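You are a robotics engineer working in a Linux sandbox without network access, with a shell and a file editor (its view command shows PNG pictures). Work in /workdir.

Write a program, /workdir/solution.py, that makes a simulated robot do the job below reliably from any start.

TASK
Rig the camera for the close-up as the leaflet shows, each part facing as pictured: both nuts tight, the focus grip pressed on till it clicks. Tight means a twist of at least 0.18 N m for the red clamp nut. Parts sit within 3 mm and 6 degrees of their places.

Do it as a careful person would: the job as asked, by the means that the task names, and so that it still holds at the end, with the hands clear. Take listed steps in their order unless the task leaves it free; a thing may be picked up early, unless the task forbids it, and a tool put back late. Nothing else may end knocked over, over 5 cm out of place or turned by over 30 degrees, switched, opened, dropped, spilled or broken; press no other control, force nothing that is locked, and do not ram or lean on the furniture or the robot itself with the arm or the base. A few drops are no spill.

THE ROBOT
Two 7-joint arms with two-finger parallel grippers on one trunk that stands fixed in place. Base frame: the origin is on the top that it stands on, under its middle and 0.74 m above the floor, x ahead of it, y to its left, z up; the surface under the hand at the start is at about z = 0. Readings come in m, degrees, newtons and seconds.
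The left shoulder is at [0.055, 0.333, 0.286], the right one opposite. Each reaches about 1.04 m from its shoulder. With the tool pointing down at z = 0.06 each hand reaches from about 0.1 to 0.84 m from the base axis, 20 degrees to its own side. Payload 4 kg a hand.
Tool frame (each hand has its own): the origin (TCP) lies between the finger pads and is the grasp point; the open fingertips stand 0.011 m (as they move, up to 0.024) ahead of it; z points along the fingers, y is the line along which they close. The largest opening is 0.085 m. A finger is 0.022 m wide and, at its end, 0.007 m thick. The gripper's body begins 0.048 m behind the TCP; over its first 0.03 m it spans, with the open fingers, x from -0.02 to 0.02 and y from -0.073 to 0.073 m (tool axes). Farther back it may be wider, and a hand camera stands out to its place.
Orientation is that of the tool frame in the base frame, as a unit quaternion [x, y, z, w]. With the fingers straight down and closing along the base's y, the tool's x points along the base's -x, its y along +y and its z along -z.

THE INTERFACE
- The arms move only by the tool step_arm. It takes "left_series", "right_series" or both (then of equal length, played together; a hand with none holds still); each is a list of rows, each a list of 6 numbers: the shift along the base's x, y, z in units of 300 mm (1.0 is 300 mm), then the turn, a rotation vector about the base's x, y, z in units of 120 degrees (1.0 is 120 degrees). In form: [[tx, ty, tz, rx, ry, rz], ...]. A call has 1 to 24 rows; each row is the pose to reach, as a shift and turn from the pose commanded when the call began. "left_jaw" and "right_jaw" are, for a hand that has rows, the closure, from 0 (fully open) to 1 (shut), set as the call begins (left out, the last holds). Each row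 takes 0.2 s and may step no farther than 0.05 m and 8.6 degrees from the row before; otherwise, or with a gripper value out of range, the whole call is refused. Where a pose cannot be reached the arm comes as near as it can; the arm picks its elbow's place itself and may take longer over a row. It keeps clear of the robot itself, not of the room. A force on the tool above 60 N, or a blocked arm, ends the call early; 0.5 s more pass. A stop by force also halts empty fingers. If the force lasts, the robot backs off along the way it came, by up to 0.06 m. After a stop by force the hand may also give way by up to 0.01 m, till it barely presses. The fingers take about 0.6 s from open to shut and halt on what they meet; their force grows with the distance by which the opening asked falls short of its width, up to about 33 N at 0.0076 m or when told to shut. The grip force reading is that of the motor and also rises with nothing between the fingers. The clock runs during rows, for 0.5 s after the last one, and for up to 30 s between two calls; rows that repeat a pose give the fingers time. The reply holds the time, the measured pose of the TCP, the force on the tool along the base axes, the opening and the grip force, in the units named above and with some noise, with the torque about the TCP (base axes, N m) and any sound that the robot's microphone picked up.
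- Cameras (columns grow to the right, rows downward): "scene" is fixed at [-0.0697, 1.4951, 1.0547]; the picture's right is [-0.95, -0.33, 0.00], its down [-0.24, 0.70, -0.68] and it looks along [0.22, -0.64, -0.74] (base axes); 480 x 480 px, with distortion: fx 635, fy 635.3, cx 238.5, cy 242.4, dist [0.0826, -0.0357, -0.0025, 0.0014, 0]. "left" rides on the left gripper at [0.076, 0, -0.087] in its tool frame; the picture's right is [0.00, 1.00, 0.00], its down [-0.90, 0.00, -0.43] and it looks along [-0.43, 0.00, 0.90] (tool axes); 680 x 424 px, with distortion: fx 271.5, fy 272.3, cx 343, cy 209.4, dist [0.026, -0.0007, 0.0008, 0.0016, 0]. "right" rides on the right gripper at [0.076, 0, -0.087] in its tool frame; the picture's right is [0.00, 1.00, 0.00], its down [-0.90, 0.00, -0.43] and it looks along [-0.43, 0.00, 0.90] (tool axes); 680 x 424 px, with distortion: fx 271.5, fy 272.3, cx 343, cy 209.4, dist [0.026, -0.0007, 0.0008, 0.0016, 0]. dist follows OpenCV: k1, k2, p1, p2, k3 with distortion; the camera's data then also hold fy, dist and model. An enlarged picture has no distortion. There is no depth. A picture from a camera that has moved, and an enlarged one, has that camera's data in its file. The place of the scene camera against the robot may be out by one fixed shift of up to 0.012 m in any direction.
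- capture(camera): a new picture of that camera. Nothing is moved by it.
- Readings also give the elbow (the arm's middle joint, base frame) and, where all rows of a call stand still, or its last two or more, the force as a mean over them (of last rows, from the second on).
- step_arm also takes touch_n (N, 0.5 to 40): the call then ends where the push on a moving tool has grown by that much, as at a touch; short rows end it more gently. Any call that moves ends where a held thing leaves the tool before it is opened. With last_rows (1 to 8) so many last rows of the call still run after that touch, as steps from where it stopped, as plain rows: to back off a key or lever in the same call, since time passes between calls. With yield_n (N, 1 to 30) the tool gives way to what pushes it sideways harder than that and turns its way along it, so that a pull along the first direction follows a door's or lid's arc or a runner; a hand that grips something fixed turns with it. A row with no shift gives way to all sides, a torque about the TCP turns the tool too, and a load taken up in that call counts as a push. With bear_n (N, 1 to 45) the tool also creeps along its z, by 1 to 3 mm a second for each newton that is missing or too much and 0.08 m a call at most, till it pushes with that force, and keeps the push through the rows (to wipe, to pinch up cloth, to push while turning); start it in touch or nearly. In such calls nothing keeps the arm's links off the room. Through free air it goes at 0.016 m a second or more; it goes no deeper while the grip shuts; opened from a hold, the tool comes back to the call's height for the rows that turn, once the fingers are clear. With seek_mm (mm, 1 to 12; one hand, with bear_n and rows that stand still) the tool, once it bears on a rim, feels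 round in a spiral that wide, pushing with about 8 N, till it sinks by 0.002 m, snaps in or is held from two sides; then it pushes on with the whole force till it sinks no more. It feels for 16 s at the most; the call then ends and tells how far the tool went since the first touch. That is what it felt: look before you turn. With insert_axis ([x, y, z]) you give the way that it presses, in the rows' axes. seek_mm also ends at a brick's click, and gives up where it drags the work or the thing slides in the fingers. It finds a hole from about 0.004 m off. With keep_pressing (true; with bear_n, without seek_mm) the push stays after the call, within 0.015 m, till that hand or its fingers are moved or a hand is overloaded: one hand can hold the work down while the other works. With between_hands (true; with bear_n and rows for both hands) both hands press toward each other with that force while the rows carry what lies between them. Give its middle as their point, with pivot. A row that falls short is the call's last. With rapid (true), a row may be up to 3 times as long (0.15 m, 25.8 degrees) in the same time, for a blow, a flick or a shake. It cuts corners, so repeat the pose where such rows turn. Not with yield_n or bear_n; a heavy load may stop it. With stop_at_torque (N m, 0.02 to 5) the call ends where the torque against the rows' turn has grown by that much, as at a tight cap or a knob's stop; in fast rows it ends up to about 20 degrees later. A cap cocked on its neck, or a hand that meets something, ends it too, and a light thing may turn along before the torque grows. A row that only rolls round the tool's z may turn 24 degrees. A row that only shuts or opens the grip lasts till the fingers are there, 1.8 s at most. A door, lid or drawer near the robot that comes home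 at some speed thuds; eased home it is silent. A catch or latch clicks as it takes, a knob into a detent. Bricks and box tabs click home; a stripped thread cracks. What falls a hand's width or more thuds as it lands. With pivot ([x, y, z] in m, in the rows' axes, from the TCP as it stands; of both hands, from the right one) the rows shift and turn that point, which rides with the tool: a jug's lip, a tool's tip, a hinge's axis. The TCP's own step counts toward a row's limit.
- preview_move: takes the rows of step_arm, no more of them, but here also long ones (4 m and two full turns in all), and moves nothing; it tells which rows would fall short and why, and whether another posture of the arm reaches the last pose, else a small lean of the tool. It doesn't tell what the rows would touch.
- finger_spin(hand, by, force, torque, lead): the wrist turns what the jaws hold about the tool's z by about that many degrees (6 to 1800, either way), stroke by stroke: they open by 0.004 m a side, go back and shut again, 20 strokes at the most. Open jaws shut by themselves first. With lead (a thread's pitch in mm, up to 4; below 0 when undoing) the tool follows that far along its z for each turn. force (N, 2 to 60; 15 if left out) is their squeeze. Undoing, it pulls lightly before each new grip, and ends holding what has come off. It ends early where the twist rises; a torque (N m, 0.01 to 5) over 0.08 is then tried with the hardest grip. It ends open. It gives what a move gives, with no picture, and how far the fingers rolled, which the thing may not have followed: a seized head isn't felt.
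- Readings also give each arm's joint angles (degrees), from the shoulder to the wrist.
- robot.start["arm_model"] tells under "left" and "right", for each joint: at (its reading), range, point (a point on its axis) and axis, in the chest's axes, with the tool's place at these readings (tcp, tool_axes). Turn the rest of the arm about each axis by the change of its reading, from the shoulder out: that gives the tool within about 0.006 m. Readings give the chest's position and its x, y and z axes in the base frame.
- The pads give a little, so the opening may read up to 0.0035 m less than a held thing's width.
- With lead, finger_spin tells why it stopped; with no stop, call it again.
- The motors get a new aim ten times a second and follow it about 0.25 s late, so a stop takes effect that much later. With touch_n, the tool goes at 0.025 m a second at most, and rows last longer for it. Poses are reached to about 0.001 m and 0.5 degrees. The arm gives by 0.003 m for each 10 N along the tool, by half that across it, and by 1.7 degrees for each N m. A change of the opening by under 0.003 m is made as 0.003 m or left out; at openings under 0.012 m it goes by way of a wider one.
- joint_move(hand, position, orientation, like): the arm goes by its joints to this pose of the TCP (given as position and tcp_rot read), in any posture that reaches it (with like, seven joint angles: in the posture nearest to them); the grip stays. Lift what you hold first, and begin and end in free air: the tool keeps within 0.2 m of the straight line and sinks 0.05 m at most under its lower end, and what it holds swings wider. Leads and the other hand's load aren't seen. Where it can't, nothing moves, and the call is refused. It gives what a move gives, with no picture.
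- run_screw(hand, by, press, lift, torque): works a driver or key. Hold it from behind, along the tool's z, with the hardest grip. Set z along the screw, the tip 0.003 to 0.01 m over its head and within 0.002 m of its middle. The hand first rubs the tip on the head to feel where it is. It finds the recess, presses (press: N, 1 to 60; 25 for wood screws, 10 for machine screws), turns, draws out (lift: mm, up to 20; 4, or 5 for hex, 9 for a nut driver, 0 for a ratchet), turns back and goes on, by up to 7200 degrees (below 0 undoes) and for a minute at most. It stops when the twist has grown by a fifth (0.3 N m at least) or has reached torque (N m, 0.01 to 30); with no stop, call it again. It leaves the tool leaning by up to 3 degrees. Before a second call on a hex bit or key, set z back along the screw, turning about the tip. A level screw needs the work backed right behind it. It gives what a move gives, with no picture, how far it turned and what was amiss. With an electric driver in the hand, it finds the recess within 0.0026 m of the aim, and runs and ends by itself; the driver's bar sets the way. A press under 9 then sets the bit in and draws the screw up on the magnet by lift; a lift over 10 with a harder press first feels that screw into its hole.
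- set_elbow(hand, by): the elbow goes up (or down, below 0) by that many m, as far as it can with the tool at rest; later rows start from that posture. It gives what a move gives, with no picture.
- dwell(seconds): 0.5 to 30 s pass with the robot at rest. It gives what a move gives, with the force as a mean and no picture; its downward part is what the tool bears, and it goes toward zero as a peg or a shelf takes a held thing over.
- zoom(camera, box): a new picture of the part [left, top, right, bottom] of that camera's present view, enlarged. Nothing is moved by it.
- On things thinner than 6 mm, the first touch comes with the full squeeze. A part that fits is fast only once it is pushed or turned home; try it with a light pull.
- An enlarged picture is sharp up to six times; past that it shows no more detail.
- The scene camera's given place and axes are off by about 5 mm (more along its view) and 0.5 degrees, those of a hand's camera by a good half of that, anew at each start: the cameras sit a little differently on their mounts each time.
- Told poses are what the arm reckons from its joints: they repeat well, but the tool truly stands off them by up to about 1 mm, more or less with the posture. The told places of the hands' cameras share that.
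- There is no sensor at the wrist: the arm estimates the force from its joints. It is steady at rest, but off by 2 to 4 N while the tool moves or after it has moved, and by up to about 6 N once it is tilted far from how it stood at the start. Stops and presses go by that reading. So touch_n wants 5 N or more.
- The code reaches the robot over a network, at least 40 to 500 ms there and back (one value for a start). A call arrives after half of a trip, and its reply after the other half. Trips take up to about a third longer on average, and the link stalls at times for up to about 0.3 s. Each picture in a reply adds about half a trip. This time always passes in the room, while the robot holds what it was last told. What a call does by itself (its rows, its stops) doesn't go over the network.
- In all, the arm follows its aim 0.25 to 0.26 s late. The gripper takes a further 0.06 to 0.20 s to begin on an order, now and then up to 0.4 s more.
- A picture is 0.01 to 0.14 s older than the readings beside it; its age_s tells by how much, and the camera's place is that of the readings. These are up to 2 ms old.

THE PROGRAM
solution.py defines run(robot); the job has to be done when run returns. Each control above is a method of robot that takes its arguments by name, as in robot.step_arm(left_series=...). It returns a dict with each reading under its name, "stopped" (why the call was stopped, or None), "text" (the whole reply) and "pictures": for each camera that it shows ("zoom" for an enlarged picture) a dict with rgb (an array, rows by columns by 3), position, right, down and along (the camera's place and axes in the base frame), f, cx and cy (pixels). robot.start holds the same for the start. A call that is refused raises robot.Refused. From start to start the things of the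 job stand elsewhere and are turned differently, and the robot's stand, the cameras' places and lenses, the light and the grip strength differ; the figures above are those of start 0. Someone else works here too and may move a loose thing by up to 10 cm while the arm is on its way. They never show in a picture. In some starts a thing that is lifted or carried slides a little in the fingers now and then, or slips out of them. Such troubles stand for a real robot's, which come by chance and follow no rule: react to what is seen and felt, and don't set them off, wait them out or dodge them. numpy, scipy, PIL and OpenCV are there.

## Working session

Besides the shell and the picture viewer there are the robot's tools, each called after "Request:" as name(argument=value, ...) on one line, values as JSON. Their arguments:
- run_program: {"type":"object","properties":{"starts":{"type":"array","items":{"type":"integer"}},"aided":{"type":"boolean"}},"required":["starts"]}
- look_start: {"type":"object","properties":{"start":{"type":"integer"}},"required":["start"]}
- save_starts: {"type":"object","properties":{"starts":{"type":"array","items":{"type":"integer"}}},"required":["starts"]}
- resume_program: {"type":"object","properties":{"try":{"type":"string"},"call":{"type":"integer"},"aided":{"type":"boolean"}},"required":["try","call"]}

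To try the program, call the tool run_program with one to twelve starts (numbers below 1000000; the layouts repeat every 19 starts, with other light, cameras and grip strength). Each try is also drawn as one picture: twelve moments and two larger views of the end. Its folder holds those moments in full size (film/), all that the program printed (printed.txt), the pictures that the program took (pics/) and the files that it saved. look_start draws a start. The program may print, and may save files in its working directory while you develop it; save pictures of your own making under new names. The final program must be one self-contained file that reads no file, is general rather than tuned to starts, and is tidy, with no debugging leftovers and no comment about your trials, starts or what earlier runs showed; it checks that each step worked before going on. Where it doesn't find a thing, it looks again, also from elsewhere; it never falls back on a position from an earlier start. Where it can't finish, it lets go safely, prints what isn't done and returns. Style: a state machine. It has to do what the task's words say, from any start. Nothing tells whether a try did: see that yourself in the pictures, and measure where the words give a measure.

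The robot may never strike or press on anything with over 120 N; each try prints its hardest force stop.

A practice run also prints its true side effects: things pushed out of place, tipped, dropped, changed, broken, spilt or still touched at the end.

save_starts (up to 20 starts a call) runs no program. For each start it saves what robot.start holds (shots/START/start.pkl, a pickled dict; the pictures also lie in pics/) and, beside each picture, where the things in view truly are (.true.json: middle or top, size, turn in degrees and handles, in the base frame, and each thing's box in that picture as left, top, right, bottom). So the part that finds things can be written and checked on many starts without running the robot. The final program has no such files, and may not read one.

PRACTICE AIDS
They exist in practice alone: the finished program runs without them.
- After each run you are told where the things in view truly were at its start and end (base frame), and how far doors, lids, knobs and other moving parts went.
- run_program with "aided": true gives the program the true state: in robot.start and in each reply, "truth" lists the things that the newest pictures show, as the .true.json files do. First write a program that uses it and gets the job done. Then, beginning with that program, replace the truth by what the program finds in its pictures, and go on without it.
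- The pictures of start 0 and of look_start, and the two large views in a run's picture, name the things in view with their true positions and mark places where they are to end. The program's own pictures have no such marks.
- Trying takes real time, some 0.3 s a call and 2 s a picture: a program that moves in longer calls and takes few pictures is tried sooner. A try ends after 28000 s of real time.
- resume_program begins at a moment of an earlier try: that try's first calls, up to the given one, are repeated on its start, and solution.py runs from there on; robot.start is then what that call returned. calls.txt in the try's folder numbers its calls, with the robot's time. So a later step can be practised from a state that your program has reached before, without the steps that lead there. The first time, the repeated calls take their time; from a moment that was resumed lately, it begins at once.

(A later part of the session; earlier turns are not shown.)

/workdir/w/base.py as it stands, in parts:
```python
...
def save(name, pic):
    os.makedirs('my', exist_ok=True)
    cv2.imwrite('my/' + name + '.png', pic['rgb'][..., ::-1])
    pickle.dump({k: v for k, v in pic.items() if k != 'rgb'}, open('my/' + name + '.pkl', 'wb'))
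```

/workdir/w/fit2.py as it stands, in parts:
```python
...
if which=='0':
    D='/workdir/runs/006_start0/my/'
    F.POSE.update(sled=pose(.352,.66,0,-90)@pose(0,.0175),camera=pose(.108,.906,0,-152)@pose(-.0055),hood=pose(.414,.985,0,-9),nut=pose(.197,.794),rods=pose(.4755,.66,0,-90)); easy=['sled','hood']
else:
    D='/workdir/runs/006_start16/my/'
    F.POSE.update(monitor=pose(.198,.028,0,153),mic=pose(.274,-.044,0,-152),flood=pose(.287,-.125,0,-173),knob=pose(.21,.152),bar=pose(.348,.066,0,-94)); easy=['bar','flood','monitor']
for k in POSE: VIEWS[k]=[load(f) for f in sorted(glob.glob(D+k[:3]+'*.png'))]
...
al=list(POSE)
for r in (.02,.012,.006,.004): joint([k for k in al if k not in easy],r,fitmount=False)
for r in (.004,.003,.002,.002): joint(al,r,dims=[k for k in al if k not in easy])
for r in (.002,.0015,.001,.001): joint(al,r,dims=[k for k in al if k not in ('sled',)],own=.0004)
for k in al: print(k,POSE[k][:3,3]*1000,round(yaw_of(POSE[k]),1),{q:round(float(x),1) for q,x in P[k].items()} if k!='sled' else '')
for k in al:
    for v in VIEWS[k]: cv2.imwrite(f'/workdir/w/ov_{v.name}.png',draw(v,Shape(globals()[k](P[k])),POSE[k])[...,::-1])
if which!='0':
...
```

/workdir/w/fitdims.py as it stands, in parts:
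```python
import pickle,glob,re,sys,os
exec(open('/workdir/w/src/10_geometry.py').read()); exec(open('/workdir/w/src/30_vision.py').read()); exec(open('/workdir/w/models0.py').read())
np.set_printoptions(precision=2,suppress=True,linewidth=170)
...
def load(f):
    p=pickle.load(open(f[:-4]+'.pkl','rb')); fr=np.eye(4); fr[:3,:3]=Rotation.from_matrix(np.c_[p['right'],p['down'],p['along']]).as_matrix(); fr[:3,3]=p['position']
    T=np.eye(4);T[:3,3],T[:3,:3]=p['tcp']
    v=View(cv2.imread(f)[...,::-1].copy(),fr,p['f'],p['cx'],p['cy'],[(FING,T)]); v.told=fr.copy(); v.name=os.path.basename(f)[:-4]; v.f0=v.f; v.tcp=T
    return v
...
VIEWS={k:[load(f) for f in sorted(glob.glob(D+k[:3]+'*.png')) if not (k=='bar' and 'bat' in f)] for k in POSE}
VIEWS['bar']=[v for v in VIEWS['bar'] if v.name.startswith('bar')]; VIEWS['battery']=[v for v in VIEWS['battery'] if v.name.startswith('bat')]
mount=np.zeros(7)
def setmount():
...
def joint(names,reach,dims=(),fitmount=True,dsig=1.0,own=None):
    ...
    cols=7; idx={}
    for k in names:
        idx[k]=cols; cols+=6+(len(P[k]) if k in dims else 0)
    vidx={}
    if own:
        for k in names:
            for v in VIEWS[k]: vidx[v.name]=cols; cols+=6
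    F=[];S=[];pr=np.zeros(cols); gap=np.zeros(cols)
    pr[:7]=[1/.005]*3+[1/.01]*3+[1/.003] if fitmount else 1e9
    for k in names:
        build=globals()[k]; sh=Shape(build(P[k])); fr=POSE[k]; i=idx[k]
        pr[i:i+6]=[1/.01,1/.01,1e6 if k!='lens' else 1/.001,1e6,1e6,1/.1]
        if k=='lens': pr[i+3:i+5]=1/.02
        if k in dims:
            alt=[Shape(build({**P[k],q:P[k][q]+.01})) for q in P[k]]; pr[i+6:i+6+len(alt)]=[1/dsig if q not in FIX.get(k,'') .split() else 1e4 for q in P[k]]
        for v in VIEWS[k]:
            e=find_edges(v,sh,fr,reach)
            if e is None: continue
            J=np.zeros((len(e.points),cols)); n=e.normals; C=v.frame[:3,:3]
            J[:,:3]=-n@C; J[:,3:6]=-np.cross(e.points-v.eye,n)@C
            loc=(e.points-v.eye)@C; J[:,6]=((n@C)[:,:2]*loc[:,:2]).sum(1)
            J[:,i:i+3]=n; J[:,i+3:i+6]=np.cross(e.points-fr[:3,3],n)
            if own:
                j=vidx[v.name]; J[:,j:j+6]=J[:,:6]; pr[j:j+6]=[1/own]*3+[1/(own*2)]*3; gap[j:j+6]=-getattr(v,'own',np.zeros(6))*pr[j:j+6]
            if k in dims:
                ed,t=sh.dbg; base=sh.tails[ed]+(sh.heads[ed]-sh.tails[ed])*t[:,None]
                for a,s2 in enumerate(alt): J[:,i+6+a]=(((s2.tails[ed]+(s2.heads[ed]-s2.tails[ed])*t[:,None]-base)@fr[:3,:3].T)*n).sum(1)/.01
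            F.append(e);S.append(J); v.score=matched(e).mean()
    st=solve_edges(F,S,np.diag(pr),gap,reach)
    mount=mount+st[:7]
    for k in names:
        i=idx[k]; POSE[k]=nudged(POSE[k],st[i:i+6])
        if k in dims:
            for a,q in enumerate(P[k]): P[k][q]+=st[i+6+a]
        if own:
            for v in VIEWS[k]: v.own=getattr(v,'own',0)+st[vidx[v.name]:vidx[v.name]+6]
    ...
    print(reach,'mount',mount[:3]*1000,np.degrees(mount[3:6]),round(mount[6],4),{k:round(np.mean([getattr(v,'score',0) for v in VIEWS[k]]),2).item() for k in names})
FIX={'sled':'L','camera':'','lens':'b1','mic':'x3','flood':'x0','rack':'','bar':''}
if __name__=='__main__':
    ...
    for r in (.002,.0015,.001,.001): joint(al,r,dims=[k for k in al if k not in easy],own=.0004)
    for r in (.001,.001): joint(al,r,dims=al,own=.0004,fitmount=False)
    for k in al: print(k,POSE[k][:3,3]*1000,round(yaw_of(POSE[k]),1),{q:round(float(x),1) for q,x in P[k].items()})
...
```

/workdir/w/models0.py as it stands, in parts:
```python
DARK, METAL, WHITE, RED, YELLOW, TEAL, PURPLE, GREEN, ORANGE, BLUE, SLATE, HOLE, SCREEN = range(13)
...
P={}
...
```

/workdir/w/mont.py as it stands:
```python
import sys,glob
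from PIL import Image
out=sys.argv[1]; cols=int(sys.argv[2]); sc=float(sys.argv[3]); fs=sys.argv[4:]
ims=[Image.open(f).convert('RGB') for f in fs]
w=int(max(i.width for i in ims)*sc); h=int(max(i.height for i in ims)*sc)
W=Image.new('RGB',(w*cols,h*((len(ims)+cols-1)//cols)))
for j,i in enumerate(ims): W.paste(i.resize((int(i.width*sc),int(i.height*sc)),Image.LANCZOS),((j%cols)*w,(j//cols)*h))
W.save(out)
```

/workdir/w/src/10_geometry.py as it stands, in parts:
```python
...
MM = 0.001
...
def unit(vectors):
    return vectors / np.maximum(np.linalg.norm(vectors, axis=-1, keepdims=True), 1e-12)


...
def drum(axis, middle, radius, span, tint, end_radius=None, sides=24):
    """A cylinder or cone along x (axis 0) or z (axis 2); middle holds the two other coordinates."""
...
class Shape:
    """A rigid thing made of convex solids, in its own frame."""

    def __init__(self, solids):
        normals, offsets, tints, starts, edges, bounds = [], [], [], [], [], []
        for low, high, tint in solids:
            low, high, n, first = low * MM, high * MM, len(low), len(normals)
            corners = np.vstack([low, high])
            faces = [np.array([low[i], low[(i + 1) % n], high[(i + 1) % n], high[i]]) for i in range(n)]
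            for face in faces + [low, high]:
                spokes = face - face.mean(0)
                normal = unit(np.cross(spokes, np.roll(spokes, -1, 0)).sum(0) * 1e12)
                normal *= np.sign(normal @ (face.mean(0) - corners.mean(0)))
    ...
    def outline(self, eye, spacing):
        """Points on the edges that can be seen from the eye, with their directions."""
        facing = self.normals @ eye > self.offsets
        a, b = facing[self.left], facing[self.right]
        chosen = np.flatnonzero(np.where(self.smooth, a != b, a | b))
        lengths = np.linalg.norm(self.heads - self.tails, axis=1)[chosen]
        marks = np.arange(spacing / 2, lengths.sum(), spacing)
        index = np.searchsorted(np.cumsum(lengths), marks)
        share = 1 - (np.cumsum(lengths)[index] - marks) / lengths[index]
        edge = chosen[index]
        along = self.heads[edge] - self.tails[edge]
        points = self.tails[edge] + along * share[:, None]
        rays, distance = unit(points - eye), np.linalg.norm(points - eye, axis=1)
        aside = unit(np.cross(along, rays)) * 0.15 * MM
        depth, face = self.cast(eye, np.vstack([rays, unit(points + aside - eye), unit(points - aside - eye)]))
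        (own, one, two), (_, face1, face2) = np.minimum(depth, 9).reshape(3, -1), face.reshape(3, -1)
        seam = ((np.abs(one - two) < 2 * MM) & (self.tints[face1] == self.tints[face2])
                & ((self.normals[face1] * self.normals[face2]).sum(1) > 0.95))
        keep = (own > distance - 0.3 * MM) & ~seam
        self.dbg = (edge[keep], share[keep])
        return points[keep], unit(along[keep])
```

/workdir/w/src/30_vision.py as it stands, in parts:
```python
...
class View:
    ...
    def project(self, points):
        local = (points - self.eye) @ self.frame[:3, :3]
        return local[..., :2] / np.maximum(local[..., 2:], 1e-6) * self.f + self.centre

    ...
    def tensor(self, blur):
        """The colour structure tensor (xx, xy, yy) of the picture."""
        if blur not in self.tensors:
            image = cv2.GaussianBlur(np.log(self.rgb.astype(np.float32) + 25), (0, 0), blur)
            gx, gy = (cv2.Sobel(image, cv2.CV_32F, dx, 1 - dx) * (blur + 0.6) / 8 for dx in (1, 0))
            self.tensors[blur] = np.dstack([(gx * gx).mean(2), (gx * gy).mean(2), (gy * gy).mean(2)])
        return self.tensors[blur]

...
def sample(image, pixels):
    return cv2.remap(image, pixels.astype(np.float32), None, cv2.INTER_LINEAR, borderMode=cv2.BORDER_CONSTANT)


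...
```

```bash
cd /workdir/w; python3 - <<'EOF'
s=open('src/10_geometry.py').read()
s=s.replace('''    """A rigid thing made of convex solids, in its own frame."""

    def __init__(self, solids):
''','''    """A rigid thing made of convex solids, in its own frame; its edges are rounded by `fillet` mm."""

    def __init__(self, solids, fillet=0.0):
        self.fillet = fillet * MM
''')
s=s.replace('''        self.dbg = (edge[keep], share[keep])
        return points[keep], unit(along[keep])''','''        left, right = self.normals[self.left[edge]], self.normals[self.right[edge]]
        outward = np.where((a != b)[edge, None], unit(aside), unit(left + right))
        outward *= np.sign((outward * (left + right)).sum(1))[:, None]
        inset = np.maximum((outward * (left + right)).sum(1) - 1, 0) * (np.abs((left * right).sum(1)) < 0.1)
        inset *= self.tints[self.left[edge]] != DECAL_TINT
        self.dbg = (edge[keep], share[keep], (outward * inset[:, None])[keep])
        return (points - outward * (inset * self.fillet)[:, None])[keep], unit(along[keep])''')
s=s.replace("UP = np","DECAL_TINT = 11\nUP = np")
open('src/10_geometry.py','w').write(s)
s=open('src/30_vision.py').read()
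s=s.replace('''            image = cv2.GaussianBlur(np.log(self.rgb.astype(np.float32) + 25), (0, 0), blur)
            gx, gy = (cv2.Sobel(image, cv2.CV_32F, dx, 1 - dx) * (blur + 0.6) / 8 for dx in (1, 0))
''','''            image = cv2.GaussianBlur(self.rgb.astype(np.float32), (0, 0), blur)
            level = cv2.GaussianBlur(image, (0, 0), 6).mean(2, keepdims=True) + 25
            gx, gy = (cv2.Sobel(image, cv2.CV_32F, dx, 1 - dx) * (blur + 0.6) / 8 / level for dx in (1, 0))
''')
open('src/30_vision.py','w').write(s)
s=open('fitdims.py').read()
s=s.replace("sh=Shape(build(P[k])); fr","sh=Shape(build(P[k]),P[k]['rho']); fr")
s=s.replace("ed,t=sh.dbg;","ed,t,ins=sh.dbg;")
s=s.replace("            F.append(e);","                J[:,i+6+list(P[k]).index('rho')]=-((ins@fr[:3,:3].T)*n).sum(1)*.001\n            F.append(e);")
s=s.replace("[1/.003] if fitmount","[1/FS] if fitmount").replace("mount=np.zeros(7)","mount=np.zeros(7); FS=1e-5")
s=s.replace("FIX={'sled':'L','camera':'','lens':'b1','mic':'x3','flood':'x0','rack':'','bar':''}","FIX={'sled':'L','camera':'','lens':'b1','mic':'x3','flood':'x0','rack':'','bar':'','monitor':'L W H','hood':'L W H','battery':'L W H','clamp':'L W H'}")
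s=s.replace("VIEWS['bar']=[","VIEWS['camera']=VIEWS['camera'][1:]\nVIEWS['bar']=[")
s=s.replace("joint(al,r,dims=[k for k in al if k not in easy]","joint(al,r,dims=al")
s=s.replace("Shape(globals()[k](P[k])),","Shape(globals()[k](P[k]),P[k]['rho']),")
open('fitdims.py','w').write(s)
EOF
cat >> models0.py <<'EOF'
P['flood'].update(fz=7,wl=19); P['mic'].update(x0=-31.3,fz=17.5); P['knob'].update(r=15.6,z1=20,H=21.5,r2=14)
P['camera'].update(H=72,m0=40,mz=50,mz0=2,mf=8,s0=15,s1=27,sz=81,c0=-3.2,c1=2)
P['rack'].update({'u0': -80.0, 'u1': 80., 'W': 33, 'H': 20, 'g0': 3.5, 'g1': 2.8})
P['lens'].update({'fr': 24.9, 'f0': -31.2, 'f1': -28.1, 'nr': 19.2, 'b0': -20.1, 'r': 24.1, 'g0': 24.0, 'g1': 27.2, 'b1': 32.0})
def nut(p): return [drum(2,(0,0),p['r'],(p['z0'],p['H']),RED,sides=32),drum(2,(0,0),p['h'],(10,p['H']+.05),HOLE)]
P['nut']=dict(r=14,H=18,h=3.2,z0=5)
for k in P: P[k]['rho']=0.7
EOF
sed -i "s/Shape(globals()\[k\](P\[k\])),/Shape(globals()[k](P[k]),P[k]['rho']),/; s/nut=pose(.197,.794)/nut=pose(.212,.801)/; s/knob=pose(.21,.152)/knob=pose(.1975,.155)/; s/for r in (.02,.012,.006,.004)/for r in (.006,.004)/; s/dims=\[k for k in al if k not in ('sled',)\]/dims=al/; s/ if k!='sled' else ''//" fit2.py
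export OMP_NUM_THREADS=1 OPENBLAS_NUM_THREADS=1; (python3 fitdims.py | tail -14 | head -13 > o1.txt &  python3 fit2.py 0 | tail -6 > o2.txt;  python3 fit2.py 16 | tail -8 >o3.txt; wait); cat o1.txt o2.txt o3.txt | tr -d "'"
```

```text
0.001 mount [-0.9   1.76 -0.33] [-0.31  0.    0.11] 0.0 {sled: 0.82, camera: 0.82, hood: 0.98, monitor: 0.9, battery: 0.91, clamp: 0.98, bar: 0.83, lens: 0.89, mic: 0.65, flood: 0.91, rack: 0.87, rods: 0.89}
sled [360.69  72.09  -0.  ] -87.6 {L: 155.0, W: 49.5, plate: 15.2, b0: 0.4, b1: 39.4, bv0: -85.6, bv1: -48.4, bz: 29.1, su: 20.1, sv: -68.0, sr: 4.1, sz: 42.4, h0: 62.1, h1: 98.1, hw: 19.0, hz: 37.7, ht0: 71.9, ht1: 88.2, htw: 12.1, htz: 47.2, hch: 2.0, htp: 1.3, c0: -83.0, c1: -17.0, cw: 19.0, cz: 39.8, ct0: -70.2, ct1: -29.9, ctw: 8.1, ctz: 52.3, cch: 2.0, ctp: 1.3, r0: 26.1, r1: 40.2, rw: 11.9, rz: 53.3, e0: 122.9, w0: 147.3, w1: 154.1, ww: 50.0, wz: 45.7, floor: 22.4, mw: 22.0, mz: 34.2, mch: 3.0, mtp: 2.0, tu: 134.6, tr: 3.0, tz: 64.1, o0: 38.0, oz: 34.3, och: 3.1, otp: 1.9, rho: 0.7}
camera [127.66 203.09  -0.  ] -47.7 {L: 34.4, W: 29.2, H: 70.8, b0: -31.0, b1: -9.0, bw: 19.1, c0: -2.4, c1: 2.1, cw: 13.4, s0: 15.4, s1: 27.1, sw: 12.1, sz: 80.3, sch: 2.5, stp: 1.0, m0: 39.6, m1: 46.3, mw: 29.2, mi: 26.0, ml: 19.9, mz0: 6.6, mf: 6.7, mz: 48.1, rho: 0.0}
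hood [549.09 329.41  -0.  ] 97.2 {L: 24.0, W: 38.0, H: 78.0, s: 12.0, sh: 3.6, sw: 31.0, rho: 1.0}
monitor [195.91  54.94   0.  ] -128.9 {L: 34.0, W: 11.0, H: 52.0, rho: 1.6}
battery [443.16 288.58   0.  ] 149.6 {L: 10.5, W: 18.5, H: 50.0, rho: 0.4}
clamp [173.57 -58.3   -0.  ] -162.2 {L: 12.0, W: 45.0, H: 12.0, r: 3.8, rho: 0.3}
bar [ 307.23 -160.4    -0.  ] -82.9 {L: 13.0, W: 77.9, H: 13.5, v0: -60.1, v1: -0.0, v2: 60.1, u: -0.0, pl: 5.1, pw: 5.1, pz: 24.9, ch: 1.9, tp: 1.2, rho: 0.5}
lens [334.67 393.17  24.68] -150.2 {fr: 24.8, f0: -31.1, f1: -27.9, nr: 19.1, b0: -19.9, r: 24.0, g0: 24.0, g1: 27.2, b1: 32.0, rho: -0.1}
mic [  92.97 -102.73    0.  ] -119.7 {f0: -14.7, f1: 10.3, fw: 11.9, fz: 18.7, z: 29.4, r0: 8.8, x0: -34.8, x1: -6.6, r1: 12.0, x2: 28.2, x3: 32.0, r2: 8.0, rho: 2.8}
flood [ 394.98 -309.08   -0.  ] -100.9 {x0: -18.5, x1: 9.3, x2: 14.6, x3: 18.2, W: 26.8, H: 45.9, fz: 7.0, wi: 22.7, wl: 19.0, rho: 0.5}
rack [ 484.65 -199.9    -0.  ] -89.9 {u0: -79.8, u1: 80.1, W: 32.9, H: 19.5, g0: 3.6, g1: 2.8, ft: 2.8, fw: 29.7, fz: 88.9, dt: 2.2, dw: 22.0, dz: 64.0, ct: 2.1, cw: 11.9, cz: 39.7, rho: 0.0}
rods [474.58  60.24  -0.  ] -90.0 {v: 22.2, z: 15.2, r: 6.8, L: 145.5, u0: 92.0, u1: 108.0, W: 39.6, H: 11.4, bw: 5.8, bz: 4.7, rho: -0.1}
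0.001 mount [-1.17 -1.3  -1.25] [0.08 0.29 0.4 ] -0.0 {sled: 0.79, camera: 0.82, hood: 0.96, nut: 0.95, rods: 0.92}
sled [369.55 660.36  -0.  ] -90.0 {L: 155.0, W: 50.0, plate: 15.1, b0: 1.4, b1: 38.8, bv0: -85.7, bv1: -48.7, bz: 30.0, su: 20.0, sv: -68.0, sr: 4.2, sz: 42.2, h0: 62.0, h1: 98.3, hw: 19.0, hz: 37.7, ht0: 71.8, ht1: 88.4, htw: 12.2, htz: 47.1, hch: 2.1, htp: 1.4, c0: -83.3, c1: -16.9, cw: 19.0, cz: 39.6, ct0: -70.2, ct1: -29.8, ctw: 8.1, ctz: 52.3, cch: 2.3, ctp: 1.2, r0: 26.0, r1: 40.2, rw: 11.8, rz: 53.3, e0: 123.0, w0: 147.1, w1: 154.3, ww: 49.9, wz: 46.1, floor: 21.8, mw: 21.5, mz: 34.1, mch: 3.5, mtp: 1.5, tu: 134.7, tr: 2.8, tz: 64.4, o0: 38.0, oz: 34.5, och: 3.6, otp: 1.8, rho: 0.8}
camera [112.24 908.46   0.  ] -152.5 {L: 35.0, W: 28.9, H: 71.6, b0: -31.1, b1: -8.9, bw: 19.1, c0: -3.2, c1: 2.1, cw: 12.6, s0: 14.8, s1: 27.2, sw: 12.1, sz: 79.3, sch: 0.7, stp: -0.0, m0: 39.8, m1: 46.2, mw: 29.2, mi: 25.5, ml: 19.5, mz0: 7.8, mf: 8.1, mz: 50.1, rho: 0.9}
hood [413.61 985.44   0.  ] -8.6 {L: 24.0, W: 38.0, H: 78.0, s: 11.9, sh: 3.8, sw: 30.9, rho: 1.0}
nut [212.14 801.15   0.  ] 3.2 {r: 14.5, H: 18.6, h: 3.3, z0: 6.0, rho: 1.2}
rods [475.3  660.49   0.  ] -90.0 {v: 22.4, z: 13.7, r: 7.1, L: 145.9, u0: 92.0, u1: 108.2, W: 40.6, H: 11.7, bw: 5.7, bz: 4.3, rho: 0.6}
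0.001 mount [1.87 2.06 1.41] [-0.03 -0.13  0.37] -0.0 {monitor: 0.92, mic: 0.65, flood: 0.93, knob: 0.96, bar: 0.78}
monitor [196.78  27.61   0.  ] 152.4 {L: 34.0, W: 11.0, H: 52.0, rho: 1.7}
mic [273.5  -44.21  -0.  ] -152.1 {f0: -14.1, f1: 10.3, fw: 12.1, fz: 18.0, z: 29.1, r0: 9.0, x0: -33.3, x1: -6.3, r1: 11.9, x2: 26.5, x3: 32.0, r2: 8.0, rho: 1.7}
flood [ 286.24 -125.91    0.  ] -173.4 {x0: -18.5, x1: 9.3, x2: 14.7, x3: 18.2, W: 26.8, H: 45.8, fz: 9.2, wi: 22.6, wl: 19.1, rho: 0.3}
knob [197.51 155.08   0.  ] -1.9 {r: 15.6, z1: 20.5, H: 20.4, r2: 15.5, rho: 0.2}
bar [347.58  64.82  -0.  ] -94.3 {L: 12.9, W: 77.7, H: 14.4, v0: -60.0, v1: -0.1, v2: 59.9, u: -0.2, pl: 4.9, pw: 5.0, pz: 25.8, ch: 2.2, tp: 1.0, rho: 0.0}
[[522.77 466.09   0.  ]]
[[538.11  40.47   0.  ]]
```

```bash
cd /workdir/w; python3 mont.py a.png 3 0.75 ov_mic0.png ov_mic1.png ov_mic3.png ov_mic4.png ov_mic5.png ov_mic6.png
```

```text
(no output)
```

View /workdir/w/a.png

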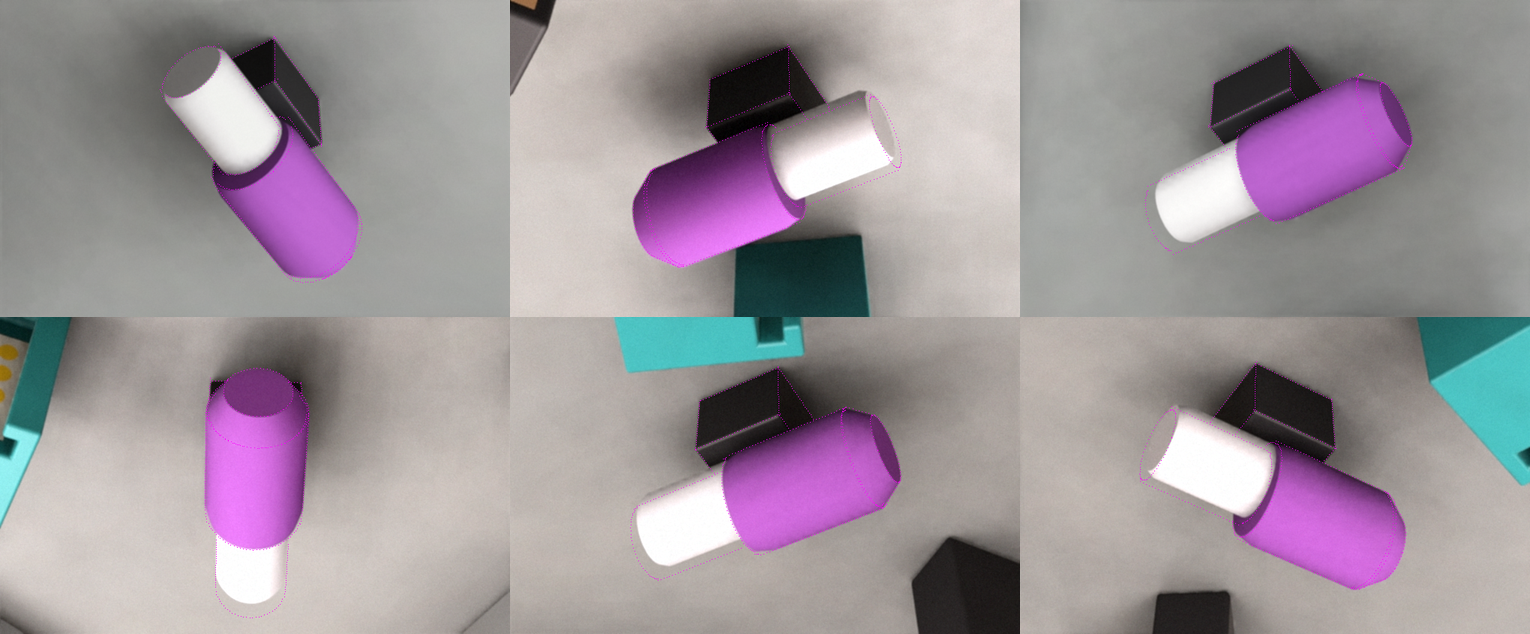

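```bash
cd /workdir/w; cat > rect.py <<'EOF'
from fitdims import *
D='/workdir/runs/006_start0/my/'
out=[]
for n,pk,ax in (('grip0','gripL0',0),('grip7','gripL7',0),('side','sideL',1)):
    v=load(D+n+'.png'); (p,R),w=pickle.load(open(D+pk+'.pk','rb'))
    S=3; a=np.arange(-110*S,110*S)/S; z=np.arange(40*S,-(200)*S,-1)/S; A,Z=np.meshgrid(a,z)
    L=np.stack([np.full_like(A,11),A,Z] if ax==0 else [A,np.full_like(A,-20 if R[2,1]<0 else 20),Z],-1)*MM
    im=sample(v.rgb,v.project(L@R.T+p)); im=(255*(im/255.)**.6).astype(np.uint8)
    for t in range(-100,101,20): cv2.line(im,((t+110)*S,0),((t+110)*S,im.shape[0]),(0,255,255),1); cv2.putText(im,str(t),((t+110)*S,12),0,.4,(255,0,0))
    for t in range(-180,41,20): cv2.line(im,(0,(40-t)*S),(im.shape[1],(40-t)*S),(0,255,255),1); cv2.putText(im,str(t),(0,(40-t)*S),0,.4,(255,0,0))
    out.append(im)
cv2.imwrite('a.png',np.hstack(out)[...,::-1])
EOF
python3 rect.py
```

```text
(no output)
```

View /workdir/w/a.png

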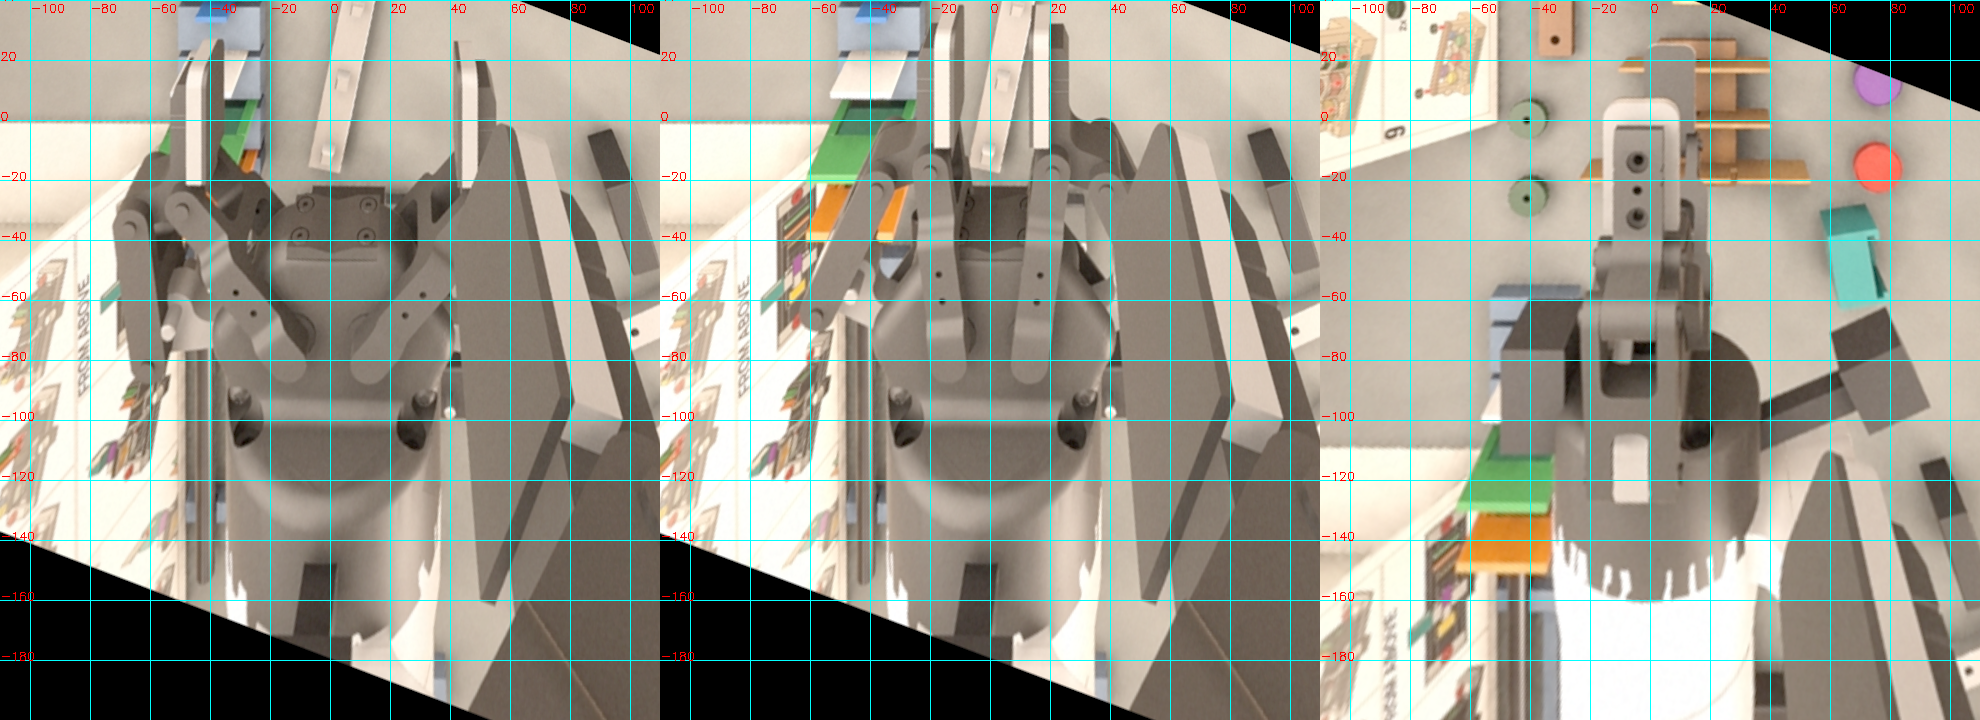

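```bash
cd /workdir; python3 - <<'EOF'
from PIL import Image
a=Image.open('runs/006_start0/my/side.png').crop((200,0,560,423)).resize((540,634),Image.LANCZOS)
b=Image.open('shots/0/pics/000_scene.png').crop((180,110,320,260)).resize((590,634),Image.LANCZOS)
c=Image.open('shots/18/pics/000_scene.png').crop((120,20,300,180)).resize((713,634),Image.LANCZOS)
W=Image.new('RGB',(1850,634));W.paste(a,(0,0));W.paste(b,(540,0));W.paste(c,(1130,0));W.point(lambda v:255*(v/255)**.7).save('w/a.png')
EOF
```

```text
(no output)
```

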